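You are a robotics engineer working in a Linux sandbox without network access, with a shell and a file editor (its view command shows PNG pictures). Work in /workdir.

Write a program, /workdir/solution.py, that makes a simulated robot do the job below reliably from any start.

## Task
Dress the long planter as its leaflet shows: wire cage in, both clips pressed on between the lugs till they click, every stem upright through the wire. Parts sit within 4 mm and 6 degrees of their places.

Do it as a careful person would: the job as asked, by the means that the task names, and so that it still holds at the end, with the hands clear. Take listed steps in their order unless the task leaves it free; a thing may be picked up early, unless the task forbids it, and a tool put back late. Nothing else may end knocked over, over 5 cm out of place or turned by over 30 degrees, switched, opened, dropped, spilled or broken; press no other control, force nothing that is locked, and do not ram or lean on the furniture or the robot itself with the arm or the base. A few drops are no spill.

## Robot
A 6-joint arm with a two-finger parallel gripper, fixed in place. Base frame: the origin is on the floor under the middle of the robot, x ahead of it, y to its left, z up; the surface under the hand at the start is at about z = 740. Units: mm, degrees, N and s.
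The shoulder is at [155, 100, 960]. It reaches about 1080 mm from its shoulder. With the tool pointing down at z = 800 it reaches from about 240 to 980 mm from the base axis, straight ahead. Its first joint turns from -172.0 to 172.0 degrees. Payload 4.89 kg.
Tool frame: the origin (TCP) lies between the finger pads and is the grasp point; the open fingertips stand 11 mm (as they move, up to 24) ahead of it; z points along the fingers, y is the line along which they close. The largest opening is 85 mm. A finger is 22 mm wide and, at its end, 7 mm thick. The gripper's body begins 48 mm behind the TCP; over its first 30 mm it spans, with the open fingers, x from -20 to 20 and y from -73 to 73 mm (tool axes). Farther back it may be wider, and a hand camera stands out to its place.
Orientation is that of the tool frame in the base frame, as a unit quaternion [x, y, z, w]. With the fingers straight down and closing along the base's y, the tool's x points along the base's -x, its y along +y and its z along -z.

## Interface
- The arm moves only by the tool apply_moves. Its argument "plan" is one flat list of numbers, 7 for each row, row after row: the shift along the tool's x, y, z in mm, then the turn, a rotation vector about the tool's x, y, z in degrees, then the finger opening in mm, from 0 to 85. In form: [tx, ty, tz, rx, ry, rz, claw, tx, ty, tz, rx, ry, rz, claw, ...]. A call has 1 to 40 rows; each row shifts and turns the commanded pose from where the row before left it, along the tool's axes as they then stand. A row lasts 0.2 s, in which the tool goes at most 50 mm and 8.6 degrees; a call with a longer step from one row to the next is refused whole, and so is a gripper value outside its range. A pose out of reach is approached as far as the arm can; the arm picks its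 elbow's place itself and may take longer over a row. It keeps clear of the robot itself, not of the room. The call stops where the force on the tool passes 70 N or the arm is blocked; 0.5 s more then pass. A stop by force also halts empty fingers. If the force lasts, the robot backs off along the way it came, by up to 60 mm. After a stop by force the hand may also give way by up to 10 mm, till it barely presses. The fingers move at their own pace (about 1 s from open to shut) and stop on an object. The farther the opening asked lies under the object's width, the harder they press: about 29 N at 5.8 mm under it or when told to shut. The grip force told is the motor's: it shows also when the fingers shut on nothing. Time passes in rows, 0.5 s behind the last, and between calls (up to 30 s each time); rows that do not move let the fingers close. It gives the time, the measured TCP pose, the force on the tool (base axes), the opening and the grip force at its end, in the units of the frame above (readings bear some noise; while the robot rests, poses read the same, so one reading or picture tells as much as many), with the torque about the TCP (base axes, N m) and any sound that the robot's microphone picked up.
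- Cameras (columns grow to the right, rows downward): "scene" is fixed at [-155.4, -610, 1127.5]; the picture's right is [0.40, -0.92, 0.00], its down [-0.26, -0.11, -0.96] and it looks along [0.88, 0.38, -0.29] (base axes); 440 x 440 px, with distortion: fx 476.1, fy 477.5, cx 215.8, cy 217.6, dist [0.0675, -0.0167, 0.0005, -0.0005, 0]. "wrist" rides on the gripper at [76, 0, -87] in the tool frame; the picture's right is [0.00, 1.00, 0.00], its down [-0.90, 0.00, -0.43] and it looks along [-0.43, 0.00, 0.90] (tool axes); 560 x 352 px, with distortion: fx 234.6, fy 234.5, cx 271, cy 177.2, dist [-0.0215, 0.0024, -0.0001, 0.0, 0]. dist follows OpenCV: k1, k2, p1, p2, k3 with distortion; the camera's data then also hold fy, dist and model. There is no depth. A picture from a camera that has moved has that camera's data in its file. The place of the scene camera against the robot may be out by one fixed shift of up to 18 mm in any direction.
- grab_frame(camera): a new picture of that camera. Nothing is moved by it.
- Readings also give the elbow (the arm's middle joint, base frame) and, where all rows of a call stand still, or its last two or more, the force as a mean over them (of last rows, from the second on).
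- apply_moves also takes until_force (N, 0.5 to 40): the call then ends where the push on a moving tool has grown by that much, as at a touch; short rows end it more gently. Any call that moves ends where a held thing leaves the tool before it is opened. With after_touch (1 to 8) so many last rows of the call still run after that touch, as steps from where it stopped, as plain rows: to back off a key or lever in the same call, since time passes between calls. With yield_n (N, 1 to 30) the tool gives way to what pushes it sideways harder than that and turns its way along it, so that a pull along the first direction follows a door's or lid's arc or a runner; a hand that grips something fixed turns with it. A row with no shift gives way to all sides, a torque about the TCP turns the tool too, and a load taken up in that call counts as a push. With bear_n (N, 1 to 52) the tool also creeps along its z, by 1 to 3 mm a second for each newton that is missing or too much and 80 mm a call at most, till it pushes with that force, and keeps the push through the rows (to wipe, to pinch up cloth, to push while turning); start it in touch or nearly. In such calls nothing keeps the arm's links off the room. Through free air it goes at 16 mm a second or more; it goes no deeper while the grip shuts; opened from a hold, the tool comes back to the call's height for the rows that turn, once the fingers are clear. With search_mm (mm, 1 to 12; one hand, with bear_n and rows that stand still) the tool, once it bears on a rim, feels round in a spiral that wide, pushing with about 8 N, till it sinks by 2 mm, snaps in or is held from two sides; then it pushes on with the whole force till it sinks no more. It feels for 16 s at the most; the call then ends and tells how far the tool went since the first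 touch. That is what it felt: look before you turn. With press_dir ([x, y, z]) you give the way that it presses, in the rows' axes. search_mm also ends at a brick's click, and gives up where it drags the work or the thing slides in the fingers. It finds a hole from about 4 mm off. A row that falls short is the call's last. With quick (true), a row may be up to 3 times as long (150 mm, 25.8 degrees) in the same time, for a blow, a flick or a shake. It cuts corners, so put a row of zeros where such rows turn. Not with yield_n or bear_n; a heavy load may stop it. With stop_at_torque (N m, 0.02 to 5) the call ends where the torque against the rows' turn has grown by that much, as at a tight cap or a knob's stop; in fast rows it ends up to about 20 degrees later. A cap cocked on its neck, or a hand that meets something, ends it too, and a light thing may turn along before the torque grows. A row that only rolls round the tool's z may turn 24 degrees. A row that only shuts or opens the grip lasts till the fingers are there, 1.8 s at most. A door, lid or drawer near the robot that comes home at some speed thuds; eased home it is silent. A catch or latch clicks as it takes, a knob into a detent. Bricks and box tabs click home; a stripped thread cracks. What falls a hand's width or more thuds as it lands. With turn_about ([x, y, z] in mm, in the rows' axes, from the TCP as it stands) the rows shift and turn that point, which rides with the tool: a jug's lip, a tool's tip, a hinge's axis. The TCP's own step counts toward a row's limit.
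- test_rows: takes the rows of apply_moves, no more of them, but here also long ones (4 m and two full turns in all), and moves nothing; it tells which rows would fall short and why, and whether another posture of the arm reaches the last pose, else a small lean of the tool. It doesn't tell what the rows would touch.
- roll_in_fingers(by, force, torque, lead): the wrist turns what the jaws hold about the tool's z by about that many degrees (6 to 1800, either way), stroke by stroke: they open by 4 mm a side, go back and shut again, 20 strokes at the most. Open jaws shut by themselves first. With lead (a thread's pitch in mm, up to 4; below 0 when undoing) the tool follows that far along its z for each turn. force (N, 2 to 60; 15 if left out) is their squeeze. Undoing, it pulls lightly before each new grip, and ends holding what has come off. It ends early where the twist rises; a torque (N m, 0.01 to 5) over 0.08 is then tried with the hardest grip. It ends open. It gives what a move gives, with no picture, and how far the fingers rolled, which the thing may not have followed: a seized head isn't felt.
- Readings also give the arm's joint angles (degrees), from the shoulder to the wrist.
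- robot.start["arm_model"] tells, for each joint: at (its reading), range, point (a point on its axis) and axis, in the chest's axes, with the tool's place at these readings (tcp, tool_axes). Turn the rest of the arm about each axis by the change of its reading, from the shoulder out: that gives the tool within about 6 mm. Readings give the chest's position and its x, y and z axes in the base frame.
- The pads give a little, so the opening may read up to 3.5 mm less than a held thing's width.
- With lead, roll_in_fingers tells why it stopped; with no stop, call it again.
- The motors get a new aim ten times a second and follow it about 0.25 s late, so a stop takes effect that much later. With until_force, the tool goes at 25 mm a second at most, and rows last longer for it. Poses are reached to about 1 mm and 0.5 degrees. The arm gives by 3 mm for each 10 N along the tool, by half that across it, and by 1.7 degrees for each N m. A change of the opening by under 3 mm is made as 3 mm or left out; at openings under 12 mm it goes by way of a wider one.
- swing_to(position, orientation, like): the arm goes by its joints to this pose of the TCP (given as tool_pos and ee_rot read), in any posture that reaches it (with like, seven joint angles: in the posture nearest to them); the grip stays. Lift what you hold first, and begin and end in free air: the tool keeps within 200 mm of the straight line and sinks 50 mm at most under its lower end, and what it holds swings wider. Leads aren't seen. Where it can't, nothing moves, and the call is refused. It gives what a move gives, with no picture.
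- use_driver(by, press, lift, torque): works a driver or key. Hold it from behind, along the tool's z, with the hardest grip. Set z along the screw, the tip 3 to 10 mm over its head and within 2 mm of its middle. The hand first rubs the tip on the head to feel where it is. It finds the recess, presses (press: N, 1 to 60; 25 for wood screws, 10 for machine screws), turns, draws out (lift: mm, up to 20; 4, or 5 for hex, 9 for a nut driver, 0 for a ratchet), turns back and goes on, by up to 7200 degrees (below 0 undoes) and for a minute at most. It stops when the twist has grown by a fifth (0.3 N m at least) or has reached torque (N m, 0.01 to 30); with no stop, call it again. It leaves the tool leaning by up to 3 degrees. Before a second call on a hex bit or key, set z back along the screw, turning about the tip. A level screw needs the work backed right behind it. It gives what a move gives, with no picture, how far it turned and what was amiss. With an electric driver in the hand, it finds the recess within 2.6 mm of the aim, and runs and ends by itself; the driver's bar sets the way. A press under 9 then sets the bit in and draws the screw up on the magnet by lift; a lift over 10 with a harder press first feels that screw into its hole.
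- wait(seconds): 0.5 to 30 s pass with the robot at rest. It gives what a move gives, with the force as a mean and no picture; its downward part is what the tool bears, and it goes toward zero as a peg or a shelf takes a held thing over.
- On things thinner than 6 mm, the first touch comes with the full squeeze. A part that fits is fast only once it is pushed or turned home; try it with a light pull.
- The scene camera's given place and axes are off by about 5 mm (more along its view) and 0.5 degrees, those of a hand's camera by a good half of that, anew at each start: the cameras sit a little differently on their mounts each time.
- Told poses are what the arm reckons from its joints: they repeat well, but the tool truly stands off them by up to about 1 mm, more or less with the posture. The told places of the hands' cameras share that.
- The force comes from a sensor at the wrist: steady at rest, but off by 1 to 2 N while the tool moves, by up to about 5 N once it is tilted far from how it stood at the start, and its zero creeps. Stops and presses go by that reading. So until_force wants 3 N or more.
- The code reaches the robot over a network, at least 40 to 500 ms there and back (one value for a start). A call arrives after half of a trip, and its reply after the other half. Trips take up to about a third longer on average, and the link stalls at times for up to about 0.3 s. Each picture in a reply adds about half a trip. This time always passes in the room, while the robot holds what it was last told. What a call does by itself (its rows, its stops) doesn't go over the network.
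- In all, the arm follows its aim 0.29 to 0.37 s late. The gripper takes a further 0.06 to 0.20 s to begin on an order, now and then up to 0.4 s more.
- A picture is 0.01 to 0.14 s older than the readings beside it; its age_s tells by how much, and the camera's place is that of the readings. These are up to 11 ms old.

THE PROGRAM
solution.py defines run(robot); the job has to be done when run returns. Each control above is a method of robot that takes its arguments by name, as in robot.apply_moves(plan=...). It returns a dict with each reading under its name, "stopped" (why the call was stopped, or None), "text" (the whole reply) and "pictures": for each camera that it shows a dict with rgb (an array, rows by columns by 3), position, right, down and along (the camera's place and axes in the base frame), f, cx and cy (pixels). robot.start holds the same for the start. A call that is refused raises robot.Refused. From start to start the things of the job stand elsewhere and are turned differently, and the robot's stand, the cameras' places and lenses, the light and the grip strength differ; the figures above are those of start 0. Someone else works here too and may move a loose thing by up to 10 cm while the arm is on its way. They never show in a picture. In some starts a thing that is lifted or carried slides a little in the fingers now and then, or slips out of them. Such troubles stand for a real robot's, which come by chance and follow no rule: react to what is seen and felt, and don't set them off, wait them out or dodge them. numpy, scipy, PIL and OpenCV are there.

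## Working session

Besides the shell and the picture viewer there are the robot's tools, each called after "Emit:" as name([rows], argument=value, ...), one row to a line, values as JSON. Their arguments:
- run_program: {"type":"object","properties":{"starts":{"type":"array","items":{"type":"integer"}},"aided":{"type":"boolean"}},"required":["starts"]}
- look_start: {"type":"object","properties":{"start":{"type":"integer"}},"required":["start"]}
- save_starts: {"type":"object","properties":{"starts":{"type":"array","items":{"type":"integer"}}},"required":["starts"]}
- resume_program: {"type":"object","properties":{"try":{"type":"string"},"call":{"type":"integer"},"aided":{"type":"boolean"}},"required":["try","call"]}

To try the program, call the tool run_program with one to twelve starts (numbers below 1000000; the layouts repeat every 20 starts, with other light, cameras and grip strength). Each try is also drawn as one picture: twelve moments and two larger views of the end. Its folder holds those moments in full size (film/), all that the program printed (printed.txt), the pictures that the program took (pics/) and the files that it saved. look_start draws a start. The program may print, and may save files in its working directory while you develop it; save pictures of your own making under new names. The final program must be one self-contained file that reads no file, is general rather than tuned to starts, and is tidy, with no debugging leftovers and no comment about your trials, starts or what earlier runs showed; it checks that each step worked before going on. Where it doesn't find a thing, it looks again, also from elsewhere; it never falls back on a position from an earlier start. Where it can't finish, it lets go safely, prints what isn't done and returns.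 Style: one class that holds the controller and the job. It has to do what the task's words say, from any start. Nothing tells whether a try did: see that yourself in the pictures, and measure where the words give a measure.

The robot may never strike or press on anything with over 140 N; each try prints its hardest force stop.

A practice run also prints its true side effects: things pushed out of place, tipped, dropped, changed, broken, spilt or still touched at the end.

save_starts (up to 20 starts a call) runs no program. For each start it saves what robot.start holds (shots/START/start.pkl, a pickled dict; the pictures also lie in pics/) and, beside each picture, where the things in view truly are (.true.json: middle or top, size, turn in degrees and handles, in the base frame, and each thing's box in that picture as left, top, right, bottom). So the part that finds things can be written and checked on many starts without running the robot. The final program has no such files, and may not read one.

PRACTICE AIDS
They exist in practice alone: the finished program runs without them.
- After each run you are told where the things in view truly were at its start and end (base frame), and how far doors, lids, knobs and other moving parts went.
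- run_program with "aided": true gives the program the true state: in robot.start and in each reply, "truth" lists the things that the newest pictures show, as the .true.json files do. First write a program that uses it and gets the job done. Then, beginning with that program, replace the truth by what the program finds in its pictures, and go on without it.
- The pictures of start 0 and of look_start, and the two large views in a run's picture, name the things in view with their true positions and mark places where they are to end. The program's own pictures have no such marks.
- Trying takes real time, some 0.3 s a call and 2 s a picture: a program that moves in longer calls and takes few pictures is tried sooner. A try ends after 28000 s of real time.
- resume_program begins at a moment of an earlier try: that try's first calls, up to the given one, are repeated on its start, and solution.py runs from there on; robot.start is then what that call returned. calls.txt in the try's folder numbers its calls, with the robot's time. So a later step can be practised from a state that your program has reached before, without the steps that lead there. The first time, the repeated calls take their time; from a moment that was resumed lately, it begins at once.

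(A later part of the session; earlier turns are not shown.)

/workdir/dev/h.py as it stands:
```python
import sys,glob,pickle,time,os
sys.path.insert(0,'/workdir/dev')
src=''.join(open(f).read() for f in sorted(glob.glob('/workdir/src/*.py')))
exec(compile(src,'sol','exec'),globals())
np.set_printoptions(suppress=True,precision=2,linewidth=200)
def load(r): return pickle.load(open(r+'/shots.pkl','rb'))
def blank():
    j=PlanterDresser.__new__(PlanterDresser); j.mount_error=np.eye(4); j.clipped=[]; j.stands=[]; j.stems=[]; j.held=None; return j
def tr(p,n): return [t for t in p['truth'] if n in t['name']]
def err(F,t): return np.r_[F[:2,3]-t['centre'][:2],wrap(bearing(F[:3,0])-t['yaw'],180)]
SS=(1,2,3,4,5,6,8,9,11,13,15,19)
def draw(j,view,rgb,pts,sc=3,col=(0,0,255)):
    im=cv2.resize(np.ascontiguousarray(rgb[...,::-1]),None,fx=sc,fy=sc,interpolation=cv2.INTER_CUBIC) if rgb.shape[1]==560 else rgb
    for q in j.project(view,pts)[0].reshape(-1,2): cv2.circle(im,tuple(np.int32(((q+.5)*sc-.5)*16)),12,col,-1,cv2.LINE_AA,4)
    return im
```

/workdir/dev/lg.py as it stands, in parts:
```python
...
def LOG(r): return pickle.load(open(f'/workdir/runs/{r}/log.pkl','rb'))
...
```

```bash
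cd /workdir && cat dev/lg.py dev/t40.py dev/ed.py; python3 dev/t40.py 024; ls runs | tail -30; du -sh runs; df -h . | tail -1
```

```text
exec(open('/workdir/dev/h.py').read())
import json
from PIL import Image
@functools.cache
def LOG(r): return pickle.load(open(f'/workdir/runs/{r}/log.pkl','rb'))
def toolof(e): return pose(e['tool_pos'],Rotation.from_quat(e['ee_rot']).as_matrix())
@functools.cache
def PICS(r):
    fs=sorted(glob.glob(f'/workdir/runs/{r}/pics/*_wrist.png'),key=lambda f:int(f.split('/')[-1].split('_')[0])); ns=[e['n'] for e in LOG(r) if e['call']=='grab_frame']
    return dict(zip(ns,fs[len(fs)-len(ns):]))
def pic(r,n):
    f=PICS(r)[n]
    d=json.load(open(f[:-3]+'json')); d['rgb']=np.array(Image.open(f).convert('RGB')); return d
def state(e):
    j=blank(); j.wires=j.cage_wires(); j.__dict__.update(pickle.loads(e['state'])); return j
def sheet(ims,cols,path='/workdir/v/a.png'):
    ims=list(ims); ims+= [np.zeros_like(ims[0])]*(-len(ims)%cols)
    cv2.imwrite(path,np.vstack([np.hstack(ims[i:i+cols]) for i in range(0,len(ims),cols)]))
def label(im,t):
    im=np.ascontiguousarray(im); cv2.putText(im,t,(4,14),0,.5,(0,255,255),1,cv2.LINE_AA); return im
def show(items,sc=1,cols=3,crop=None):
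    o=[]
    for r,n in items:
        im=pic(r,n)['rgb'][...,::-1]
        if crop: im=im[crop[1]:crop[3],crop[0]:crop[2]]
        o.append(label(cv2.resize(im,None,fx=sc,fy=sc,interpolation=cv2.INTER_CUBIC),f'{r} {n}'))
    sheet(o,cols)
def dump(r,a=0,b=9999,what=None):
    for e in LOG(r):
        if a<=e['n']<=b:
            o='%3d %-38s'%(e['n'],e['where'].replace('attempt<','').replace('move<','')[:38])
            if e['tool_pos']:
                T=toolof(e); o+=' uvz %6.1f %6.1f %6.1f r%4.0f s%3.0f F%s g%.1f %s %s'%(*carry(inv(BENCH),T[:3,3]),PlanterDresser.roll_of(T),180-tilt(T),np.round(e['force']).astype(int),e['finger_gap'],(e['stopped'] or '')[:60],''.join(e['heard']))
            if what and e['truth']:
                o+=' '+' '.join('%s y%d t%d'%(np.round(carry(inv(BENCH),t['centre'])).astype(int),t['yaw'],t['tilt']) for t in e['truth'] if what in t['name'])
            print(o)
if __name__=='__main__' and len(sys.argv)>1 and sys.argv[0].endswith('lg.py'):
    a=sys.argv
    if a[1]=='d': dump(a[2],int(a[3]),int(a[4]),a[5] if len(a)>5 else None)
    if a[1]=='s': show([(x.split(':')[0],int(n)) for x in a[2].split() for n in x.split(':')[1].split(',')],float(a[3]),int(a[4]),eval(a[5]) if len(a)>5 else None)
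exec(open('/workdir/dev/pl.py').read())
# movement of held things in the fingers, from the truth
for r in sorted(x.split('/')[-1] for p in sys.argv[1:] for x in glob.glob(f'/workdir/runs/{p}*')):
    L=LOG(r); prev=None; out=[]; lifts=0
    for i,e in enumerate(L):
        if not e['tool_pos']: continue
        T=toolof(e)
        if e['where'].startswith(('grip<take_stem','grip<pick_up')) and e['finger_gap']<60 and state(e).opening==0:
            c=[t for t in e['truth'] or [] if 'planter' not in t['name'] and ('cage' in t['name'])==(e['finger_gap']>40) and ('clip' in t['name'])==(20<e['finger_gap']<40)]
            prev=None; lifts+=1
            if c:
                t=min(c,key=lambda t:np.linalg.norm((t['centre']-carry(T,UP*20))[:2])); 
                if np.linalg.norm((t['centre']-carry(T,UP*20))[:2])<20: prev=(t['name'],carry(inv(T),t['centre']),t['tilt'])
            continue
        if prev and state(e).opening==0 and e['finger_gap']>2:
            c=[t for t in e['truth'] or [] if t['name']==prev[0]]
            if c:
                t=min(c,key=lambda t:np.linalg.norm(t['centre']-carry(T,prev[1]))); d=t['centre']-carry(T,prev[1])
                if np.linalg.norm(d)>60: continue
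                if np.linalg.norm(d)>3: out.append('%d#%d %s %s dz%.0f side%.0f(tool %s) t%d>%d'%(e['n'],lifts,prev[0].split()[1],e['where'].replace('attempt<','').replace('move<','').split('<')[0][:6]+'/'+e['where'].replace('attempt<','').replace('move<','').split('<')[1][:5],d[2],np.hypot(*d[:2]),np.round(d@T[:3,:3]).astype(int),prev[2],t['tilt']))
                prev=(prev[0],carry(inv(T),t['centre']),t['tilt'])
        elif prev and 'held' in (e['stopped'] or ''): out.append('%d#%d %s LOST'%(e['n'],lifts,prev[0].split()[1])); prev=None
        else: prev=None
    if out: print(r,lifts,'lifts:',' ; '.join(out[:12]))
def sub(p,a,b):
    p='/workdir/src/'+[f for f in __import__('os').listdir('/workdir/src') if f.startswith(str(p))][0]
    s=open(p).read(); assert s.count(a)==1,(p,a,s.count(a)); open(p,'w').write(s.replace(a,b))
024_start23 18 lifts: 205#8 green travel/set_s dz-4 side0(tool [2 0 3]) t0>0
024_start25 19 lifts: 94#4 pink take_s/plant dz-20 side1(tool [14  0 14]) t3>3
024_start26 17 lifts: 179#7 green travel/gauge dz-5 side1(tool [3 1 4]) t3>1 ; 256#10 white travel/set_s dz-4 side0(tool [3 0 2]) t0>8
024_start29 16 lifts: 168#7 green take_s/plant dz-9 side1(tool [ 6 -1  6]) t3>4 ; 217#9 white travel/gauge dz-31 side8(tool [17 -3 27]) t3>32 ; 218#9 white LOST
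024_start34 19 lifts: 25#1 cage ferry/set_c dz0 side4(tool [-1  4  0]) t0>5 ; 118#5 orange take_s/plant dz-11 side2(tool [6 0 9]) t3>3 ; 278#12 white LOST ; 347#14 white travel/set_s dz-5 side0(tool [4 0 3]) t1>8
024_start35 16 lifts: 172#7 green travel/set_s dz-6 side4(tool [2 0 8]) t0>2 ; 176#7 green LOST ; 356#9 white take_s/plant dz-10 side2(tool [6 0 9]) t3>5 ; 357#9 white travel/gauge dz-3 side1(tool [3 0 2]) t5>6 ; 358#9 white LOST ; 376#10 white travel/set_s dz-4 side1(tool [3 0 3]) t1>7 ; 677#15 red feel/put_d dz3 side1(tool [ 1 -1 -3]) t81>88
020_start4
020_start8
021_start8
022_start20
022_start21
022_start22
022_start23
022_start24
022_start25
022_start26
022_start27
022_start28
022_start29
022_start30
022_start31
023_start23
023_start25
023_start29
024_start22
024_start23
024_start25
024_start26
024_start29
024_start31
024_start32
024_start33
024_start34
024_start35
024_start36
024_start37
4.7G	runs
/dev/vda        252G  6.2G   75G   8% /
```

```bash
cd /workdir && for s in 22 23 26 36 34; do echo "== $s"; cat runs/024_start$s/out.txt | cut -c1-260; done
```

```text
== 22
find planter 0.72 2.5
find cage 0.37 1.2
planter 0.59 0.5
cage hold [ 0.5 -0.4  0.6  0.3 -0.  -0. ] 0.63
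cage z 1.2
find planter 0.77 0.4
cage [ 0.8 -0.4  5.5]
stems drswrworsroww
find planter 0.77 0.1
find clip 0.66 1.6
[0.57 0.2 0.85] (0,0) 12.4 (0,1.2) 12.5 (0,-1.2) 9.5 (1.2,0) 9.8 (-1.2,0) 12.2 (1.2,1.2) 12.4 (1.2,-1.2) 3.8 pressed 1 -0.2 [1.1 0.  1.2]
find planter 0.76 0.2
find clip 0.64 4.0
[0.55 0.2 0.61] (0,0) 0.9 pressed 1 -0.2 [-3.7 -0.6  2.2]
find planter 0.81 0.2
d 45 room 20 gauge 1.5 [1.2 0.2] -0.1 [0.43 0.1 0.63] room 19 0/0 [-0.5  0.5  0.1] [0.30 0.3 0.63] => d 2 [ 0. -1.] 3.3 -90 True
o 45 room 21 gauge 1.4 [ 1.2 -0.8] -0.3 [0.39 0.6 0.60] room 12 0/4 [-1.3 -0.7  0.3] [0.26 0.4 0.57] => o 2 [-1.2 -2. ] 2.7 -66 True
o 35 room 6 gauge 1.4 [1. 0.] -0.5 [0.38 0.4 0.58] room 6 150/4 [-0.   0.4  0.8] [0.28 0.4 0.62] => o 2 [ 1.3 -1.7] 2.0 -89 True
s 45 room 21 gauge 1.3 [1.  0.8] -0.2 [0.32 0.6 0.54] room 9 0/0 [-0.6  1.1 -0. ] [0.36 0.5 0.66] => s 2 [-0.7 -0.9] 3.1 -78 True
s 45 room 6 gauge 1.3 [1.5 0.5] -0.6 [0.36 0.8 0.43] room 9 0/0 [-1.   0.5  0.7] [0.34 0.0 0.62] => s 2 [-0.7 -0.6] 3.1 -69 True
w 45 room 15 gauge 1.5 [0.5 0.8] -0.0 [0.41 0.9 0.63] room 11 0/0 [ 0.3  1.2 -0.2] [0.29 0.3 0.63] => w 2 [0.5 1. ] 2.5 106 True
w 45 room 19 gauge 1.5 [2.2 1. ] -0.2 [0.33 0.5 0.53] room 2 300/8 [ 0.   0.7 -0. ] [0.27 0.3 0.65] => w 2 [ 0.3 -1.5] 2.5 -99 True
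w 45 room 9 gauge 1.5 [1.5 1. ] -0.4 [0.36 0.8 0.66] room 11 150/4 [0.3 0.2 0.2] [0.22 0.7 0.57] => w 2 [0.2 0.3] 3.6 98 True
w 45 room 21 gauge 1.5 [2. 1.] -0.1 [0.27 0.3 0.40] room 3 240/8 [-1.   0.7  0.1] [0.23 0.1 0.56] => w 2 [-0.2 -1.3] 2.7 -91 True
r 55 room 31 gauge 1.7 [0.5 0.8] -0.3 [0.30 0.6 0.52] room 5 0/0 [ 0.9 -0.4  1.5] [0.21 0.4 0.54] => r 2 [ 0.7 -1.1] 4.1 98 True
r 55 room 30 gauge 1.7 [0.5 0. ] -0.3 [0.25 1.3 0.59] room 5 150/4 [-0.3  0.9  0.4] [0.19 0.7 0.58] => r 2 [1.7 1.8] 1.3 88 True
r 55 room 31 gauge 1.7 [0.8 1.2] -0.2 [0.25 1.0 0.53] room 7 270/8 [-0.3  0.4  0.6] [0.21 0.4 0.51] => r 2 [-0.4 -1.3] 2.7 -62 True
r 55 room 63 gauge 1.7 [0.8 0.2] -0.3 [0.23 0.7 0.46] room 7 240/8 [-0.8 -0.1  0.2] [0.20 0.2 0.54] => r 2 [-0.4 -1.4] 2.7 -80 True
[0.18 0.3 0.50] => d 2 [-0.3  0.1] 3.9 -87 True
[0.19 0.4 0.53] => o 2 [-1.3 -1.3] 2.9 -70 True
[0.16 0.6 0.56] => o 2 [ 1.2 -1.6] 1.7 -86 True
[0.20 0.2 0.54] => s 2 [-0.8 -0.8] 3.4 -79 True
[0.17 0.3 0.43] => s 2 [-0.7 -0.3] 3.2 -71 True
[0.16 0.1 0.53] => w 2 [0.5 0.8] 2.9 103 True
[0.22 0.4 0.59] => w 2 [ 0.1 -1.6] 2.5 -95 True
[0.16 0.5 0.53] => w 2 [ 0.7 -0. ] 3.5 97 True
[0.20 0.3 0.52] => w 2 [-0.2 -1.3] 2.9 -97 True
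[0.19 0.3 0.49] => r 2 [ 0.7 -1.4] 5.2 100 True
[0.16 1.0 0.56] => r 2 [2.  2.2] 0.8 77 True
[0.20 0.9 0.51] => r 2 [-0.2 -1.6] 2.6 -74 True
[0.20 0.2 0.53] => r 2 [-0.1 -1.1] 2.4 -86 True
The planter is dressed.
== 23
find planter 0.60 2.8
find cage 0.51 1.7
planter 0.55 0.8
cage hold [-0.3 -0.1  0.5  0.3 -0.  -0.1] 0.68
cage z 0.7
find planter 0.69 0.3
cage [-0.2  0.2  5.5]
stems dwrwsrrrswwoo
find planter 0.68 0.4
find clip 0.63 0.6
[0.57 0.3 0.79] (0,0) 1.0 pressed 1 -0.3 [-1.5  3.7  2.5]
find planter 0.67 0.3
find clip 0.65 5.6
[0.54 0.2 0.56] (0,0) 0.8 pressed 1 -0.3 [-2.3  0.1  1.9]
find planter 0.78 1.8
d 45 room 24 gauge 1.3 [ 1.5 -0.2] -0.5 [0.41 0.4 0.48] room 17 0/0 [0.7 0.9 0.2] [0.38 0.5 0.73] => d 2 [0.  0.2] 4.2 -100 True
o 45 room 21 gauge 1.3 [1. 0.] -0.4 [0.36 0.3 0.55] room 15 0/4 [-1.1 -0.6  0.7] [0.32 0.2 0.65] => o 4 [-3.7 -2.4] 3.6 -46 False
reset True 15 o 45 room 15 [ 0.4 -0.1  0.5] [0.34 0.4 0.68] => o 2 [-0.1  0. ] 4.3 -104 True
o 45 room 10 gauge 1.3 [ 2.8 -0.5] -0.4 [0.44 0.3 0.63] room 8 150/4 [-0.4 -1.   0.4] [0.37 0.3 0.71] => o 4 [-2.9 -1.5] 3.2 -54 True
s 45 room 20 gauge 1.1 [ 1.2 -0.5] -0.6 [0.41 0.4 0.56] room 9 0/0 [-0.3  1.4  3.9] [0.39 0.3 0.61] => s 3 [-0.9  0.5] 4.5 -87 True
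s 35 room 3 gauge 1.1 [2.  0.5] -0.5 [0.44 0.8 0.64] room 6 0/0 [-0.3 -0.   0.8] [0.39 0.6 0.65] => s 2 [ 0.5 -1.4] 3.2 -116 True
w 45 room 20 gauge 1.4 [-0.2 -0.8] -0.2 [0.41 0.1 0.62] room 12 0/0 [-0.1 -0.3  0.4] [0.35 0.4 0.67] => w 2 [0.5 0.6] 2.8 95 True
w 45 room 20 gauge 1.4 [ 0.2 -1.2] -0.4 [0.36 0.2 0.52] room 2 270/8 [0.  1.6 0.7] [0.30 0.1 0.62] => w 4 [ 3.7 -2.2] 4.8 -142 False
reset True 1 w 45 room 1 [0.3 0.  0.3] [0.29 0.8 0.63] => w 4 [-0.3 -2.9] 2.2 -114 True
w 45 room 11 gauge 1.5 [-0.2 -1.2] -0.3 [0.39 0.3 0.58] room 12 120/4 [-0.3 -0.9  0.3] [0.34 0.3 0.64] => w 2 [-0.2 -0.2] 3.6 86 True
w 45 room 1 gauge 1.5 [-0.5 -1. ] -0.3 [0.31 0.4 0.46] room -0 240/8 [-0.8 -0.1  0.5] [0.30 0.3 0.65] => w 2 [-0.2 -2.1] 2.3 -51 True
r 55 room 31 gauge 2.0 [ 0.  -0.5] -0.1 [0.24 0.2 0.52] room 6 0/0 [0.2 0.4 0.8] [0.25 0.2 0.62] => r 2 [-1.4  1.4] 2.2 67 True
r 55 room 78 gauge 1.8 [1.5 0.8] -0.5 [0.35 0.5 0.66] room 5 0/0 [-0.2  0.8  1. ] [0.22 0.4 0.46] => r 2 [-1.1  0.7] 2.7 75 True
r 55 room 32 gauge 1.9 [1.  0.5] -0.4 [0.30 0.3 0.50] room 6 270/8 [ 0.9 -0.8  0.7] [0.25 0.2 0.57] => r 5 [ 0.2 -1.1] 3.5 -89 True
r 55 room 54 gauge 2.0 [ 1.8 -0.5] -0.4 [0.36 0.4 0.45] room 8 270/8 [-0.   0.1  1.1] [0.25 0.4 0.55] => r 2 [-0.3 -1.5] 2.9 -82 True
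[0.22 0.6 0.52] => d 2 [0.5 0.7] 5.5 -98 True
[0.21 0.4 0.54] => o 2 [1.5 0.4] 5.3 -108 True
[0.24 0.7 0.67] => o 2 [-2.2 -1.7] 2.9 -56 True
[0.26 0.2 0.52] => s 2 [-0.2  0.3] 4.6 -93 True
[0.25 0.2 0.49] => s 2 [-0.4 -1.7] 2.9 -106 True
[0.20 0.4 0.56] => w 2 [-1.  1.] 2.9 77 True
[0.25 0.3 0.62] => w 3 [ 0.9 -2. ] 3.0 -126 True
[0.23 0.4 0.59] => w 2 [-0.5  3.1] 1.9 70 True
[0.26 0.2 0.63] => w 2 [ 0.3 -1.4] 2.4 -61 True
[0.17 0.3 0.59] => r 2 [-1.1  1.4] 2.2 75 True
[0.20 0.3 0.46] => r 2 [-1.3  1.3] 2.1 54 True
[0.25 0.2 0.57] => r 3 [-0.6 -1.4] 3.7 -78 True
[0.26 0.3 0.53] => r 2 [-2.3 -2.1] 3.2 -36 True
The planter is dressed.
== 26
find planter 0.64 3.1
find cage 0.39 1.1
planter 0.55 0.4
cage hold [ 0.2  0.3  0.4 -0.   0.1  0.4] 0.54
cage z 1.2
find planter 0.68 0.1
cage [ 0.2 -0.4  5.5]
stems sdwrrwrrwowos
find planter 0.68 0.1
find clip 0.63 2.1
[0.48 0.5 0.62] (0,0) 0.9 pressed 1 -2.0 [0.4 0.3 3. ]
find planter 0.68 0.4
find clip 0.57 4.0
[0.45 0.7 0.44] (0,0) 5.3 pressed 1 -1.2 [-3.7  0.5  4.3]
find planter 0.79 0.9
d 45 room 22 gauge 1.1 [0.8 0. ] -0.4 [0.34 0.1 0.60] room 18 0/0 [-0.8  0.2  0.2] [0.28 0.2 0.71] => d 2 [-1.2 -1. ] 3.3 -78 True
o 45 room 21 gauge 1.1 [0.5 1. ] -0.5 [0.30 1.0 0.51] room 12 0/4 [ 0.2 -0.7  0.2] [0.26 0.6 0.67] => o 2 [-0.7 -1.1] 3.0 -84 True
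o 45 room 16 gauge 1.1 [ 1.  -0.5] -0.4 [0.34 0.4 0.57] room 9 120/4 [-0.2  0.6 -0. ] [0.26 0.1 0.68] => o 2 [-1.  -0.4] 3.8 -82 True
s 45 room 20 gauge 0.9 [ 1.5 -0.2] 2.1 [0.25 0.9 0.62] room 12 0/0 [-0.8 -0.2  0.6] [0.32 0.4 0.63] => s 2 [-1.3 -1.5] 2.6 -74 True
s 45 room 5 gauge 1.0 [ 1.8 -0.5] -0.5 [0.32 0.8 0.73] room 9 0/0 [-0.1  0.6  0.2] [0.29 0.4 0.65] => s 2 [-0.1 -1.5] 3.0 -89 True
w 45 room 21 gauge 1.3 [-0.5 -1.5] -0.3 [0.34 0.3 0.61] room 13 0/0 [-1.3  0.2  0.2] [0.26 0.4 0.65] => w 2 [-2.5 -0.6] 3.8 67 True
w 45 room 20 gauge 1.3 [-0.5 -0.2] -0.5 [0.28 0.8 0.52] room 3 270/8 [-0.1  1.   3.5] [0.20 0.5 0.62] => w 5 [-0.6 -1.4] 2.5 -98 True
w 45 room 16 gauge 1.3 [ 0.  -0.2] -0.5 [0.29 0.7 0.52] room 13 0/0 [-0.6 -0.3  2.5] [0.22 0.3 0.71] => w 4 [-1.3  1.7] 2.5 47 True
w 45 room 20 gauge 1.2 [ 0.2 -0.2] -0.3 [0.23 0.4 0.46] room 2 270/8 [0.1 0.4 1.3] [0.21 0.5 0.66] => w 2 [ 0.4 -1.2] 3.0 -102 True
r 55 room 20 gauge 1.7 [-1.  -0.2] -0.1 [0.15 1.6 0.65] room 6 0/4 [-0.4  0.8  0.9] [0.17 1.1 0.60] => r 4 [-0.6  3.5] 0.6 159 False
reset True 6 r 55 room 6 [0.4 0.2 0.2] [0.19 1.0 0.60] => r 2 [-0.2  1.9] 1.6 84 True
r 55 room 86 gauge 1.6 [ 0.8 -0.2] -0.3 [0.23 0.9 0.56] room 5 0/0 [ 0.9 -1.   0.4] [0.18 0.1 0.62] => r 2 [-0.5  1.9] 2.5 87 True
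r 55 room 31 gauge 1.6 [-0.8 -1. ] -0.2 [0.21 0.4 0.51] room 5 270/8 [-0.7 -0.6  0.1] [0.16 0.3 0.56] => r 5 [ 0.2 -1.1] 3.5 -89 True
r 55 room 45 gauge 1.6 [ 0.  -0.8] -0.4 [0.21 1.0 0.54] room 7 240/8 [ 0.8 -0.8  0.2] [0.17 0.7 0.55] => r 5 [ 1.1 -1.4] 2.8 -120 True
[0.19 0.3 0.55] => d 2 [-0.1 -1.1] 3.6 -78 True
[0.15 0.4 0.58] => o 2 [ 0.6 -1.8] 2.8 -94 True
[0.15 0.3 0.61] => o 2 [-1.1  1.3] 5.3 -85 True
[0.14 0.5 0.58] => s 2 [-2.9 -0.3] 3.6 -60 True
[0.14 0.7 0.62] => s 3 [-1.3 -2.3] 2.7 -82 True
[0.19 0.4 0.42] => w 2 [-1.1  1. ] 3.0 75 True
[0.17 0.2 0.59] => w 5 [-0.1 -0.6] 3.0 -104 True
[0.17 0.2 0.59] => w 2 [0.  2.6] 1.4 48 True
[0.17 0.2 0.57] => w 5 [-0.2 -0.6] 3.2 -101 True
[0.15 0.7 0.59] => r 2 [0.3 1.3] 2.1 101 True
[0.13 0.7 0.54] => r 2 [0.1 1.9] 2.1 94 True
[0.16 0.2 0.56] => r 5 [ 0.2 -1. ] 3.5 -89 True
[0.19 0.4 0.58] => r 3 [ 0.2 -2. ] 1.9 -100 True
The planter is dressed.
== 36
find planter 0.68 2.3
find cage 0.38 1.7
planter 0.61 0.7
cage hold [-0.  -0.   0.8  0.1  0.1  0.2] 0.66
cage z 1.2
find planter 0.73 0.2
cage [-0.3  0.6  5.5]
stems sworwsrowwrd
find planter 0.73 0.2
find clip 0.64 1.5
[0.62 0.3 0.69] (0,0) 9.0 (0,1.2) 0.8 pressed 1 -2.8 [0.8 0.4 2.9]
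find planter 0.69 0.3
find clip 0.67 3.6
[0.59 0.2 0.56] (0,0) 12.7 (0,1.2) 12.2 (0,-1.2) 1.0 pressed 1 -1.9 [-3.6 -0.4  2.6]
find planter 0.84 1.7
d 45 room 20 gauge 1.1 [ 1.  -1.8] -1.0 [0.46 0.1 0.60] room 17 0/0 [-0.5  0.1  0.4] [0.36 0.4 0.64] => d 2 [ 0.2 -1.3] 2.9 -104 True
o 45 room 29 gauge 1.1 [ 1.5 -0.8] -0.6 [0.40 0.7 0.61] room 12 0/4 [-0.8 -0.2  0.4] [0.30 0.1 0.58] => o 4 [-3.   4.8] 7.8 -48 False
reset True 11 o 45 room 11 [-0.5  0.7  0.8] [0.33 0.6 0.57] => o 2 [-0.3 -1.9] 2.4 -99 True
o 45 room 10 gauge 1.2 [ 2.8 -0.5] -0.4 [0.47 0.6 0.64] room 10 180/4 [-0.4 -0.6  0.5] [0.31 0.6 0.62] => o 3 [-2.1 -2.7] 4.3 0 False
reset True 6 o 35 room 6 [-0.2  0.   0.4] [0.34 0.8 0.63] => o 2 [-1.3 -0.4] 3.7 -67 True
s 45 room 21 gauge 1.0 [ 2.  -1.5] -0.4 [0.43 1.1 0.44] room 9 0/0 [ 0.7 -0.1  0.4] [0.41 0.4 0.69] => s 2 [ 0.5 -0.7] 3.2 -107 True
s 35 room 5 gauge 1.0 [ 1.2 -1.2] -0.5 [0.43 0.7 0.66] room 6 0/0 [-0.1 -0.3  1.2] [0.39 0.1 0.66] => s 2 [-1.3 -0.9] 3.1 -81 True
w 45 room 20 gauge 1.2 [ 1.  -1.8] -0.2 [0.47 0.8 0.67] room 12 0/0 [-0.9  0.1  0.3] [0.33 0.3 0.62] => w 2 [-2.7 -1. ] 4.7 67 True
w 45 room 21 gap 14.8
the white stem at 22.5, -39: the fingers missed the stem
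w 45 room 11 gauge 1.1 [-0.2 -1. ] -0.3 [0.36 0.7 0.50] room 5 270/8 [0.  0.4 0.2] [0.25 0.8 0.59] => w 2 [0.5 0.4] 4.2 -109 True
w 45 room 20 gauge 1.3 [-0.2 -1.5] -0.3 [0.44 0.7 0.59] room 12 0/0 [-0.2 -0.5  0.8] [0.27 0.7 0.62] => w 2 [-1.5 -0.3] 4.4 70 True
w 65 room 21 gauge 1.1 [ 1.5 -1. ] -0.0 [0.36 0.4 0.47] room 2 240/8 [0.4 0.3 0.8] [0.30 0.7 0.70] => w 2 [ 0.2 -1.3] 2.8 -113 True
r 55 room 69 gauge 1.3 [-0.2 -1. ] -0.1 [0.27 0.8 0.54] room 6 0/4 [-0.3  0.9  0.6] [0.26 0.4 0.52] => r 4 [-1.1  3.6] 0.8 16 False
reset True 6 r 55 room 6 [-0.3 -0.5  0.8] [0.28 0.3 0.56] => r 2 [0.1 1.3] 1.9 90 True
r 55 room 31 gauge 1.3 [ 0.2 -1.2] -0.2 [0.40 1.3 0.55] room 5 0/0 [-0.1  0.3  1. ] [0.23 0.8 0.63] => r 2 [-0.2  0.5] 3.5 96 True
r 55 room 51 gauge 1.3 [ 0.5 -1.2] 0.0 [0.32 0.6 0.44] room 8 270/8 [0.  0.4 1.2] [0.27 0.7 0.52] => r 2 [-0.7 -0.9] 3.3 -76 True
stems doosswwwwrrr
the red stem at -67.5, -39: no red stem is to be found
stems doosswwwwrrrr
r 55 room 60 gauge 1.3 [ 1.  -1.8] -0.1 [0.30 1.1 0.46] room 7 240/8 [1.4 0.4 0.7] [0.25 0.7 0.60] => r 2 [ 0.7 -1.5] 2.5 -108 True
[0.26 0.3 0.55] => d 2 [-1.1 -0.6] 3.5 -79 True
[0.20 0.5 0.55] => o 2 [ 0.4 -2.4] 2.1 -93 True
[0.19 0.9 0.61] => o 2 [-1.3  0.5] 3.6 -60 True
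[0.26 0.4 0.57] => s 2 [ 0.3 -0.2] 3.4 -103 True
[0.18 0.4 0.65] => s 2 [-0.5 -1.3] 3.0 -86 True
[0.21 0.5 0.52] => w 2 [-2.6 -1.6] 5.4 70 True
[0.26 0.4 0.61] => w 2 [-0.5 -0.2] 3.5 -98 True
[0.19 0.8 0.63] => w 2 [-1.1 -0.4] 4.1 69 True
[0.26 0.2 0.63] => w 2 [ 0.5 -0.8] 3.0 -115 True
[0.21 0.3 0.49] => r 2 [-0.8  1.1] 2.4 80 True
[0.19 0.3 0.59] => r 2 [0.2 0.4] 3.4 98 True
[0.27 0.7 0.53] => r 2 [0.  0.4] 4.3 -85 True
[0.24 0.4 0.61] => r 2 [-0.1 -1.8] 2.0 -100 True
The planter is dressed.
== 34
find planter 0.63 2.5
find cage 0.29 1.3
planter 0.53 0.4
cage hold [-0.5  0.7  0.5  0.6  5.2  0. ] 0.51
cage z 1.3
find planter 0.68 0.2
cage [-0.9 -0.3  5.5]
stems sdwrworosrwwr
find planter 0.68 0.2
find clip 0.57 0.7
[0.52 0.6 0.61] (0,0) 1.0 pressed 1 -0.4 [-0.5  0.8  3.6]
find planter 0.67 0.3
find clip 0.55 4.8
[0.43 0.8 0.57] (0,0) 0.9 pressed 1 -0.4 [-4.2  0.   2.9]
find planter 0.77 0.7
d 45 room 21 gauge 1.2 [ 1.  -1.2] -0.6 [0.33 0.3 0.61] room 18 0/0 [0.5 0.1 0.1] [0.25 0.6 0.55] => d 2 [ 0.6 -1. ] 3.2 -97 True
o 45 room 20 gauge 1.2 [2.2 1. ] 8.3 [0.33 0.2 0.63] room 10 150/4 [ 0.5 -2.1  0.2] [0.24 0.5 0.55] => o 2 [-1.7 -2.1] 2.5 -57 True
o 45 room 14 gauge 1.2 [-0.2 -0.2] -0.5 [0.28 0.3 0.55] room 8 0/4 [-0.5  1.1  0.2] [0.22 0.4 0.52] => o 2 [-0.9  1. ] 4.7 -49 True
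s 45 room 20 gauge 1.1 [-0.2 -1. ] -0.3 [0.31 0.6 0.43] room 9 0/0 [ 0.7 -0.4  0. ] [0.28 0.2 0.60] => s 2 [ 0.8 -1. ] 3.3 -105 True
s 35 room 6 gauge 1.1 [ 1.5 -1.2] -0.7 [0.26 0.7 0.55] room 5 0/4 [0.4 0.3 0.2] [0.28 0.1 0.56] => s 2 [-0.  -0.9] 3.4 -92 True
w 45 room 18 gauge 1.3 [-0.5  0. ] 0.1 [0.29 0.7 0.55] room 13 0/0 [-0.4 -0.1  0.5] [0.22 0.3 0.58] => w 2 [-0.9  2. ] 1.7 102 True
w 45 room 21 gauge 1.3 [-0.8 -0.5] -0.3 [0.23 0.1 0.42] room 3 240/8 [ 1.1 -0.9  0.2] [0.21 0.4 0.58] => w 4 [-0.1 -3.8] 1.1 -106 False
reset True 2 w 45 room 2 [0.  0.2 0. ] [0.22 0.1 0.56] => w 2 [-1.1 -0.8] 3.1 -103 True
w 45 room 15 the white stem at 22.5, 39: the arm was stopped: stopped in row 6: the held thing left the tool; the commanded pose is now the measured one
w 45 room 21 the white stem at 22.5, 39: something is in the way of the stem
w 55 room 21 gap 14.8
the white stem at 22.5, 39: the fingers missed the stem
w 65 room 21 gauge 1.5 [ 1.8 -0.5] -0.7 [0.24 0.5 0.49] room 17 0/0 [-0.6  0.1  0.2] [0.18 0.5 0.55] => w 2 [-0.5  2.3] 1.7 105 True
stems doosswwwwrrrr
w 45 room 21 gauge 1.3 [ 0.5 -0.8] -0.1 [0.25 0.3 0.54] room 4 300/8 [-0.1  0.5  4.3] gauge 1.3 [0.2 0. ] 2.9 [0.25 0.7 0.57] room 4 300/8 [-0.   0.   0.1] [0.18 0.6 0.56] => w 3 [-0.1 -0.2] 3.1 -118 True
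r 55 room 30 gauge 1.5 [-0.8 -0.8] -0.2 [0.18 0.6 0.59] room 5 150/4 [-0.3 -0.3  0.1] [0.14 0.5 0.57] => r 2 [-1.8  0.8] 3.1 64 True
r 55 room 42 gauge 1.5 [ 0.2 -1. ] -0.2 [0.23 1.0 0.43] room 6 0/0 [0.4 0.6 0.1] [0.17 0.6 0.60] => r 4 [1.  4.8] 0.6 174 False
reset True 6 r 55 room 6 [ 0.  -0.   0.5] [0.18 0.6 0.61] => r 2 [-0.4  1.8] 2.0 78 True
r 55 room 31 gauge 1.5 [ 0.  -1.2] -0.3 [0.15 0.9 0.43] room 6 240/8 [ 0.2 -1.4  1. ] [0.14 0.5 0.48] => r 2 [ 0.1 -2.2] 1.8 -115 True
r 55 room 54 gauge 1.6 [ 0.5 -1.8] -0.2 [0.24 0.3 0.57] room 8 270/8 [ 0.1 -0.1  0.6] [0.19 0.7 0.53] => r 2 [ 0.9 -1.8] 2.6 -107 True
[0.16 0.4 0.53] => d 2 [ 0.2 -0.2] 3.9 -91 True
[0.15 0.6 0.50] => o 2 [-2.1 -2.8] 4.7 5 True
[0.14 0.7 0.54] => o 2 [-0.5  2.2] 5.1 -51 True
[0.11 0.3 0.59] => s 2 [ 0.1 -1. ] 3.1 -100 True
[0.12 0.4 0.57] => s 3 [ 1.8 -3. ] 2.3 -115 True
[0.13 0.1 0.44] => w 3 [-0.8  1.4] 2.6 76 True
[0.19 0.3 0.50] => w 2 [-0.3  0. ] 3.3 -108 True
[0.15 0.1 0.51] => w 2 [-0.1  2.7] 1.4 123 True
[0.15 0.3 0.53] => w 3 [-0.6 -0.2] 3.1 -110 True
[0.14 0.1 0.42] => r 2 [-1.6  2.3] 1.4 40 True
[0.12 0.5 0.51] => r 2 [1.  0.7] 3.8 112 True
[0.16 0.2 0.49] => r 2 [ 0.8 -2.4] 2.4 -130 True
[0.19 0.4 0.54] => r 2 [ 0.6 -2. ] 2.3 -98 True
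The planter is dressed.
```

```bash
cd /workdir && python3 dev/lg.py d 024_start25 88 110 pink; echo; python3 dev/lg.py d 024_start29 211 222 ; echo; python3 dev/lg.py d 024_start35 164 180 ; echo;  python3 dev/lg.py d 024_start35 352 362;  echo; python3 dev/lg.py d 024_start34 273 282
```

```text
 88 travel<measure_stem<next_stem<plant<pe uvz  517.9  410.3  988.4 r  45 s 32 F[2 0 0] g42.8   [566 458 845] y-134 t3
 89 snap<measure_stem<next_stem<plant<pers [566 458 845] y-134 t3
 90 travel<take_stem<plant<persist<dress   uvz  503.5  457.4  996.6 r  -1 s 43 F[ 1 -1  0] g14.8   [566 458 845] y-134 t3
 91 feel<take_stem<plant<persist<dress     uvz  522.1  457.4  914.8 r  -1 s 43 F[ 1 -1  0] g14.8   [566 458 845] y-134 t3
 92 feel<take_stem<plant<persist<dress     uvz  550.3  457.6  883.4 r  -1 s 43 F[ 1 -1  0] g14.8   [566 458 845] y-134 t3
 93 grip<take_stem<plant<persist<dress     uvz  550.2  457.7  883.5 r  -1 s 43 F[ 1 -1  0] g5.2   [566 458 845] y-134 t3
 94 take_stem<plant<persist<dress          uvz  554.1  454.7  975.1 r  -1 s 43 F[ 1 -1 -1] g5.2   [569 456 917] y-137 t3
 95 travel<gauge_stem<set_stem<plant<persi uvz  468.6  221.5  898.8 r  -1 s 45 F[ 1 -1  0] g5.2   [486 221 841] y-137 t1
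 96 feel<gauge_stem<set_stem<plant<persist uvz  468.7  221.1  897.0 r  -1 s 45 F[ 2 -1  0] g5.2 stopped in row 3: the force on the tool changed by as much a  [485 221 839] y-137 t1
 97 gauge_stem<set_stem<plant<persist<dres uvz  468.7  221.1  906.9 r  -1 s 45 F[ 1 -1 -1] g5.2   [485 221 849] y-137 t1
 98 snap<gauge_stem<set_stem<plant<persist [485 221 849] y-137 t1
 99 travel<set_stem<plant<persist<dress    uvz  634.1  218.8  992.9 r  -1 s 46 F[ 1 -1  0] g5.2   [652 218 936] y-136 t1
100 snap<set_stem<plant<persist<dress      [652 218 936] y-136 t1
101 feel<lower_stem<set_stem<plant<persist uvz  629.0  217.2  906.8 r  -0 s 48 F[ 1 -1  0] g5.2   [648 217 850] y-136 t2
102 feel<lower_stem<set_stem<plant<persist uvz  628.9  217.4  902.7 r  -1 s 48 F[ 1 -1  0] g5.2   [648 217 846] y-137 t2
103 grip<lower_stem<set_stem<plant<persist uvz  628.9  217.4  902.7 r  -1 s 47 F[ 1 -1  0] g14.8   [647 216 846] y-133 t2
104 lower_stem<set_stem<plant<persist<dres uvz  577.6  218.7 1010.2 r  -1 s 47 F[ 2 -1  0] g14.8   [642 229 838] y-100 t45
105 travel<measure_stem<stands_well<plant< uvz  568.2  261.3  990.8 r -30 s 32 F[ 0 -1  0] g14.8   [642 229 838] y-100 t45
106 snap<measure_stem<stands_well<plant<pe [642 229 838] y-100 t45
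107 travel<measure_stem<stands_well<plant< uvz  601.0  138.8  990.5 r  60 s 32 F[2 0 0] g14.8   [642 229 838] y-100 t45
108 snap<measure_stem<stands_well<plant<pe [642 229 838] y-100 t45
109 travel<measure_stem<stands_well<plant< uvz  669.3  130.0  990.2 r 105 s 32 F[1 1 0] g14.8   [642 229 838] y-100 t45
110 snap<measure_stem<stands_well<plant<pe [642 229 838] y-100 t45

211 snap<measure_stem<next_stem<plant<pers
212 travel<take_stem<plant<persist<dress   uvz  688.5  495.6  971.7 r -81 s 42 F[-1  0  0] g14.8  
213 feel<take_stem<plant<persist<dress     uvz  698.4  477.9  892.3 r -89 s 43 F[0 0 0] g14.8  
214 feel<take_stem<plant<persist<dress     uvz  700.2  448.8  861.0 r -97 s 43 F[0 0 0] g14.8  
215 grip<take_stem<plant<persist<dress     uvz  700.3  448.9  860.4 r -97 s 43 F[0 0 0] g5.3  
216 take_stem<plant<persist<dress          uvz  700.6  444.6  950.5 r -91 s 43 F[0 0 0] g5.3  
217 travel<gauge_stem<set_stem<plant<persi uvz  455.9  217.6  875.6 r  -1 s 45 F[-1 -1  0] g5.3  
218 feel<gauge_stem<set_stem<plant<persist uvz  456.0  217.9  872.3 r  -1 s 45 F[-1 -1  0] g0.0 stopped in row 1: the held thing left the tool; the commande 
219 grip<let_go<put_down<persist<dress     uvz  456.0  217.9  872.2 r  -1 s 45 F[-1 -1  0] g14.8  
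220 let_go<put_down<persist<dress          uvz  438.5  218.0  890.1 r  -1 s 45 F[-2 -1  0] g14.8  
221 let_go<put_down<persist<dress          uvz  438.0  217.5  944.9 r  -1 s 45 F[-1 -1  0] g14.8  
222 travel<measure_stem<next_stem<plant<pe uvz  575.0  493.4  989.5 r -45 s 32 F[ 0 -1  0] g14.8  

164 feel<take_stem<plant<persist<dress     uvz  681.5  487.5  878.8 r -13 s 42 F[-2 -1 -1] g14.8  
165 grip<take_stem<plant<persist<dress     uvz  681.4  487.6  878.8 r -13 s 42 F[-2  0 -1] g4.8  
166 take_stem<plant<persist<dress          uvz  685.1  484.6  968.9 r -13 s 42 F[-2  1 -1] g4.8  
167 travel<gauge_stem<set_stem<plant<persi uvz  460.4  230.9  892.1 r  -1 s 45 F[-2  0 -1] g4.8  
168 feel<gauge_stem<set_stem<plant<persist uvz  460.5  230.2  878.5 r  -1 s 45 F[-3  1  0] g4.8  
169 feel<gauge_stem<set_stem<plant<persist uvz  460.4  230.0  873.6 r  -1 s 45 F[-3  0  0] g4.8 stopped in row 11: the force on the tool changed by as much  
170 gauge_stem<set_stem<plant<persist<dres uvz  460.3  230.1  884.1 r  -1 s 45 F[-2  1 -1] g4.8  
171 snap<gauge_stem<set_stem<plant<persist
172 travel<set_stem<plant<persist<dress    uvz  677.6  126.2  968.5 r 143 s 45 F[2 0 0] g4.8  
173 snap<set_stem<plant<persist<dress     
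174 feel<lower_stem<set_stem<plant<persist uvz  673.3  126.9  885.9 r 143 s 45 F[3 0 1] g4.8 stopped in row 32: the force on the tool changed by as much  
175 lower_stem<set_stem<plant<persist<dres uvz  677.5  126.8  969.4 r 143 s 45 F[2 0 0] g4.8  
176 travel<gauge_stem<set_stem<plant<persi uvz  460.6  229.4  923.2 r  -1 s 45 F[-3  1 -1] g0.0 stopped in row 29: the held thing left the tool; the command heard: thud
177 grip<let_go<put_down<persist<dress     uvz  460.8  229.3  923.1 r  -1 s 45 F[-3  1 -1] g14.8  
178 let_go<put_down<persist<dress          uvz  442.8  229.4  940.0 r  -1 s 45 F[-1  0 -2] g14.8  
179 let_go<put_down<persist<dress          uvz  442.3  229.2  995.3 r  -1 s 45 F[-2  1 -1] g14.8  
180 travel<measure_stem<next_stem<plant<pe uvz  632.5  -59.8  990.1 r  15 s 32 F[-2  0  0] g14.8  

352 travel<take_stem<plant<persist<dress   uvz  709.5  489.0  972.8 r -75 s 43 F[ 0  1 -3] g14.8  
353 feel<take_stem<plant<persist<dress     uvz  721.2  472.6  890.9 r -83 s 43 F[ 1  0 -4] g14.8  
354 feel<take_stem<plant<persist<dress     uvz  726.6  444.0  860.8 r -91 s 44 F[ 1  0 -3] g14.8  
355 grip<take_stem<plant<persist<dress     uvz  726.4  443.9  860.6 r -91 s 44 F[ 1  1 -3] g5.2  
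356 take_stem<plant<persist<dress          uvz  727.3  441.5  950.1 r -85 s 43 F[ 1  0 -3] g4.8  
357 travel<gauge_stem<set_stem<plant<persi uvz  460.3  228.8  876.0 r   1 s 45 F[-2  0 -1] g4.8  
358 feel<gauge_stem<set_stem<plant<persist uvz  461.0  228.0  861.9 r   1 s 45 F[-2  0 -1] g0.0 stopped in row 4: the held thing left the tool; the commande 
359 grip<let_go<put_down<persist<dress     uvz  461.0  228.0  862.0 r   1 s 45 F[-2  0 -1] g14.8  
360 let_go<put_down<persist<dress          uvz  443.8  227.8  879.6 r   1 s 45 F[-2  1 -1] g14.8  
361 let_go<put_down<persist<dress          uvz  443.6  227.2  934.8 r   1 s 45 F[-2  0 -2] g14.8  
362 travel<measure_stem<next_stem<plant<pe uvz  601.8  356.2  990.0 r  45 s 32 F[-2  0  1] g14.8  

273 snap<measure_stem<next_stem<plant<pers
274 travel<take_stem<plant<persist<dress   uvz  667.7  477.9  972.7 r -87 s 43 F[0 2 1] g14.8  
275 feel<take_stem<plant<persist<dress     uvz  670.4  458.6  891.8 r -89 s 43 F[0 2 1] g14.8  
276 feel<take_stem<plant<persist<dress     uvz  669.8  429.8  860.7 r -89 s 43 F[0 2 1] g14.8  
277 grip<take_stem<plant<persist<dress     uvz  669.7  429.9  860.7 r -89 s 43 F[0 2 1] g5.2  
278 take_stem<plant<persist<dress          uvz  672.8  426.7  950.5 r -89 s 43 F[0 2 0] g0.0 stopped in row 6: the held thing left the tool; the commande 
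279 grip<let_go<put_down<persist<dress     uvz  673.0  426.6  950.5 r -89 s 43 F[ 0  2 -1] g14.8  
280 let_go<put_down<persist<dress          uvz  673.3  443.4  968.5 r -89 s 43 F[0 2 0] g14.8  
281 let_go<put_down<persist<dress          uvz  673.5  443.3 1023.7 r -89 s 43 F[0 2 0] g14.8  
282 travel<measure_stem<next_stem<plant<pe uvz  663.3  475.5  990.5 r -45 s 32 F[0 2 0] g14.8  
```

```bash
cd /workdir && cat runs/024_start25/out.txt | sed -n 14,24p | cut -c1-250; python3 - <<'E'
exec(open('/workdir/dev/lg.py').read())
L=LOG('024_start25')
print(L[93]['truth'])
E
```

```text
[0.51 0.7 0.55] (0,0) 2.7 pressed 1 -0.2 [-2.8 -0.2  2.7]
find planter 0.79 0.2
d 45 room 21 gauge 1.3 [ 3.  -0.8] 13.5 [0.34 0.4 0.59] room 138 0/0 [-0.7  0.3  0.7] [0.26 0.7 0.61] => d 5 [-0.1 -1.6] 3.5 -89 True
o 45 room 20 gauge 1.3 [1. 0.] -0.5 [0.24 0.7 0.49] room 8 150/4 [ 1.3  1.  59.1] gauge 1.3 [ 1.5 -0.2] 0.1 [0.22 0.4 0.51] room 8 150/4 [ 1.7  0.4 59.1] gauge 1.3 [0.8 0.8] 0.1 [0.21 0.5 0.47] room 8 150/4 [ 1.6  0.5 58.7] the orange stem at -45, 0:
o 45 room 16 gauge 1.0 [ 1.2 -1.2] -0.1 [0.22 0.1 0.51] room 9 150/4 [ 1.2  0.8 59. ] gauge 1.0 [1.2 0.5] 0.2 [0.23 0.2 0.55] room 8 150/4 [ 0.5  0.4 58.7] gauge 1.0 [1. 0.] 0.1 [0.24 0.1 0.53] room 8 150/4 [ 1.4  1.5 58.4] the orange stem at -45, 0:
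stems dswrwrsrwwr
the orange stem at -45, 0: no orange stem is to be found
stems dswrwrsrwwr
the orange stem at -45, 0: no orange stem is to be found
stems dswrwrswrwr
the orange stem at 45, 0: no orange stem is to be found
[{'name': 'long planter', 'centre': [614.0, -308.0, 783.0], 'size': [270.0, 130.0, 87.0], 'yaw': -137.0, 'tilt': 0, 'foot_top_z': [740.0, 827.0]}, {'name': 'wire cage', 'centre': [614.0, -308.0, 796.0], 'size': [246.0, 101.0, 100.0], 'yaw': -137.0, 'tilt': 0, 'foot_top_z': [746.0, 846.0]}, {'name': 'tall pink dahlia', 'centre': [725.0, -80.0, 917.0], 'size': [49.0, 47.0, 199.0], 'yaw': -137.0, 'tilt': 3, 'foot_top_z': [816.0, 1018.0]}, {'name': 'tall orange ranunculus', 'centre': [770.0, -121.0, 833.0], 'size': [37.0, 39.0, 175.0], 'yaw': -134.0, 'tilt': 3, 'foot_top_z': [745.0, 922.0]}, {'name': 'tall orange ranunculus', 'centre': [435.0, -486.0, 833.0], 'size': [37.0, 39.0, 175.0], 'yaw': -143.0, 'tilt': 3, 'foot_top_z': [745.0, 922.0]}, {'name': 'tall green sprig', 'centre': [819.0, -169.0, 845.0], 'size': [33.0, 32.0, 199.0], 'yaw': -134.0, 'tilt': 3, 'foot_top_z': [745.0, 946.0]}, {'name': 'tall green sprig', 'centre': [476.0, -541.0, 845.0], 'size': [33.0, 32.0, 199.0], 'yaw': -143.0, 'tilt': 3, 'foot_top_z': [745.0, 946.0]}, {'name': 'short white ranunculus', 'centre': [792.0, -224.0, 819.0], 'size': [35.0, 36.0, 145.0], 'yaw': -134.0, 'tilt': 3, 'foot_top_z': [745.0, 893.0]}, {'name': 'short white ranunculus', 'centre': [536.0, -519.0, 819.0], 'size': [35.0, 36.0, 145.0], 'yaw': -143.0, 'tilt': 3, 'foot_top_z': [745.0, 893.0]}, {'name': 'short white ranunculus', 'centre': [750.0, -184.0, 819.0], 'size': [35.0, 36.0, 145.0], 'yaw': -134.0, 'tilt': 3, 'foot_top_z': [745.0, 893.0]}, {'name': 'short white ranunculus', 'centre': [501.0, -473.0, 819.0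], 'size': [35.0, 36.0, 145.0], 'yaw': -143.0, 'tilt': 3, 'foot_top_z': [745.0, 893.0]}, {'name': 'short red rose', 'centre': [708.0, -143.0, 813.0], 'size': [36.0, 36.0, 135.0], 'yaw': -134.0, 'tilt': 3, 'foot_top_z': [745.0, 882.0]}, {'name': 'short red rose', 'centre': [466.0, -426.0, 813.0], 'size': [36.0, 36.0, 135.0], 'yaw': -143.0, 'tilt': 3, 'foot_top_z': [745.0, 882.0]}, {'name': 'short red rose', 'centre': [667.0, -103.0, 813.0], 'size': [36.0, 36.0, 135.0], 'yaw': -134.0, 'tilt': 3, 'foot_top_z': [745.0, 882.0]}, {'name': 'short red rose', 'centre': [431.0, -380.0, 813.0], 'size': [36.0, 36.0, 135.0], 'yaw': -143.0, 'tilt': 3, 'foot_top_z': [745.0, 882.0]}, {'name': 'rim clip', 'centre': [537.0, -379.0, 831.0], 'size': [14.0, 131.0, 33.0], 'yaw': -137.0, 'tilt': 0, 'foot_top_z': [814.0, 847.0]}]
```

```bash
cd /workdir && cat dev/t39.py; python3 dev/t39.py 01 02 2>&1 | cut -c1-260 | tail -40; cat dev/h.py dev/pl.py | head -80
```

```text
exec(open('/workdir/dev/lg.py').read())
# every lost-object event with the truth of the held thing round it
def show_ev(r,n,before=3,after=4):
    L=LOG(r); j=None
    for k in range(n-1,0,-1):
        j=state(L[k])
        if j.held: break
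    P=toolof([e for e in L[:k+1] if e['tool_pos']][-1])@j.held.hold
    prev=None
    for e in L[n-1-before:n+after]:
        o='%3d %-30s'%(e['n'],e['where'].replace('attempt<','').replace('move<','')[:30])
        if e['tool_pos']: T=toolof(e); o+=' t%.1f uvz %4.0f %4.0f %4.0f F%s g%.1f %s %s'%(e['time_s'],*carry(inv(BENCH),T[:3,3]),np.round(e['force']).astype(int),e['finger_gap'],(e['stopped'] or '')[:32],''.join(e['heard']))
        for t in e['truth'] or []:
            c=carry(inv(BENCH),t['centre'])
            if t['tilt']>9 or (e['tool_pos'] and np.linalg.norm(np.array(t['centre'])-T[:3,3])<60 and 'cage' not in t['name'] and 'planter' not in t['name']): o+=' | %s %s t%d'%(t['name'].split()[1],np.round(c).astype(int),t['tilt'])
        print(o)
if sys.argv[0].endswith('t39.py'):
  for r in sys.argv[1:]:
    for e in LOG(r):
        if 'held' in (e['stopped'] or ''): print('==',r); show_ev(r,e['n'])
Traceback (most recent call last):
  File "/workdir/dev/t39.py", line 19, in <module>
    for e in LOG(r):
             ~~~^^^
  File "<string>", line 5, in LOG
FileNotFoundError: [Errno 2] No such file or directory: '/workdir/runs/01/log.pkl'
import sys,glob,pickle,time,os
sys.path.insert(0,'/workdir/dev')
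src=''.join(open(f).read() for f in sorted(glob.glob('/workdir/src/*.py')))
exec(compile(src,'sol','exec'),globals())
np.set_printoptions(suppress=True,precision=2,linewidth=200)
def load(r): return pickle.load(open(r+'/shots.pkl','rb'))
def blank():
    j=PlanterDresser.__new__(PlanterDresser); j.mount_error=np.eye(4); j.clipped=[]; j.stands=[]; j.stems=[]; j.held=None; return j
def tr(p,n): return [t for t in p['truth'] if n in t['name']]
def err(F,t): return np.r_[F[:2,3]-t['centre'][:2],wrap(bearing(F[:3,0])-t['yaw'],180)]
SS=(1,2,3,4,5,6,8,9,11,13,15,19)
def draw(j,view,rgb,pts,sc=3,col=(0,0,255)):
    im=cv2.resize(np.ascontiguousarray(rgb[...,::-1]),None,fx=sc,fy=sc,interpolation=cv2.INTER_CUBIC) if rgb.shape[1]==560 else rgb
    for q in j.project(view,pts)[0].reshape(-1,2): cv2.circle(im,tuple(np.int32(((q+.5)*sc-.5)*16)),12,col,-1,cv2.LINE_AA,4)
    return im
exec(open('/workdir/dev/lg.py').read())
HC={'dahlia':100,'orange':87.5,'sprig':100,'white':73,'red':67.5}
def near(e,kind,pt):
    c=[t for t in (e['truth'] or []) if kind in t['name']]
    if not c: return None
    t=min(c,key=lambda t:np.linalg.norm(np.array(t['centre'])-pt))
    return t if np.linalg.norm(np.array(t['centre'])-pt)<22 else None
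def f2(v): return '(%4.1f,%4.1f)'%tuple(v[:2])
def table(r,most=999):
    L=LOG(r); cnt=0
    for i,e in enumerate(L):
        if e['where'].startswith('grip<set_stem'):
            j=state(e); a=L[i-1]; S=toolof(a)@j.held.hold; k=state(L[i+1]); st=k.stems[-1]; R=j.cage[:3,:3]
            c0=carry(S,UP*HC[st.kind]); t0=near(a,st.kind,c0); t1=near(e,st.kind,c0)
            m=i+2
            while m<len(L)-1 and 'stands_well' in L[m]['where'] and not (m>i+3 and L[m]['where'].count('<')!=L[m]['where'].count('<')): 
                m+=1
                if m>i+4 and L[m]['call']!='grab_frame' and len(pickle.loads(L[m]['state'])['stems']) and np.abs(state(L[m]).cage-k.cage).max()>0: break
            q=state(L[m]); s2=[s for s in q.stems if s.cell==st.cell]
            t2=near(L[i+1],st.kind,c0); cg=tr(a,'cage')
            o='%4d %s %-11s side%4d rel%s z%.1f'%(e['n'],st.kind[0],'%g,%g'%st.cell,bearing(S[:3,0]@R),f2((inv(j.cage)@S)[:2,3]-st.cell),(inv(j.cage)@S)[2,3])
            if t0: o+=' dC%s t%d'%(f2((t0['centre']-c0)@R),t0['tilt'])
            if t2: o+=' |C%s t%d'%(f2(carry(inv(j.cage),t2['centre'])[:2]-st.cell),t2['tilt'])
            if s2: P=inv(j.cage)@s2[0].pose; o+=' |meas F%s C%s t%.1f'%(f2(P[:2,3]-st.cell),f2(carry(P,UP*HC[st.kind])[:2]-st.cell),tilt(P))
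            if cg: o+=' cage%s'%f2(carry(inv(j.cage),cg[0]['centre']))
            print(o); cnt+=1
            if cnt>=most: break
if sys.argv[0].endswith('pl.py'):
    for r in sys.argv[2:]: print(r); table(r,int(sys.argv[1]))
```

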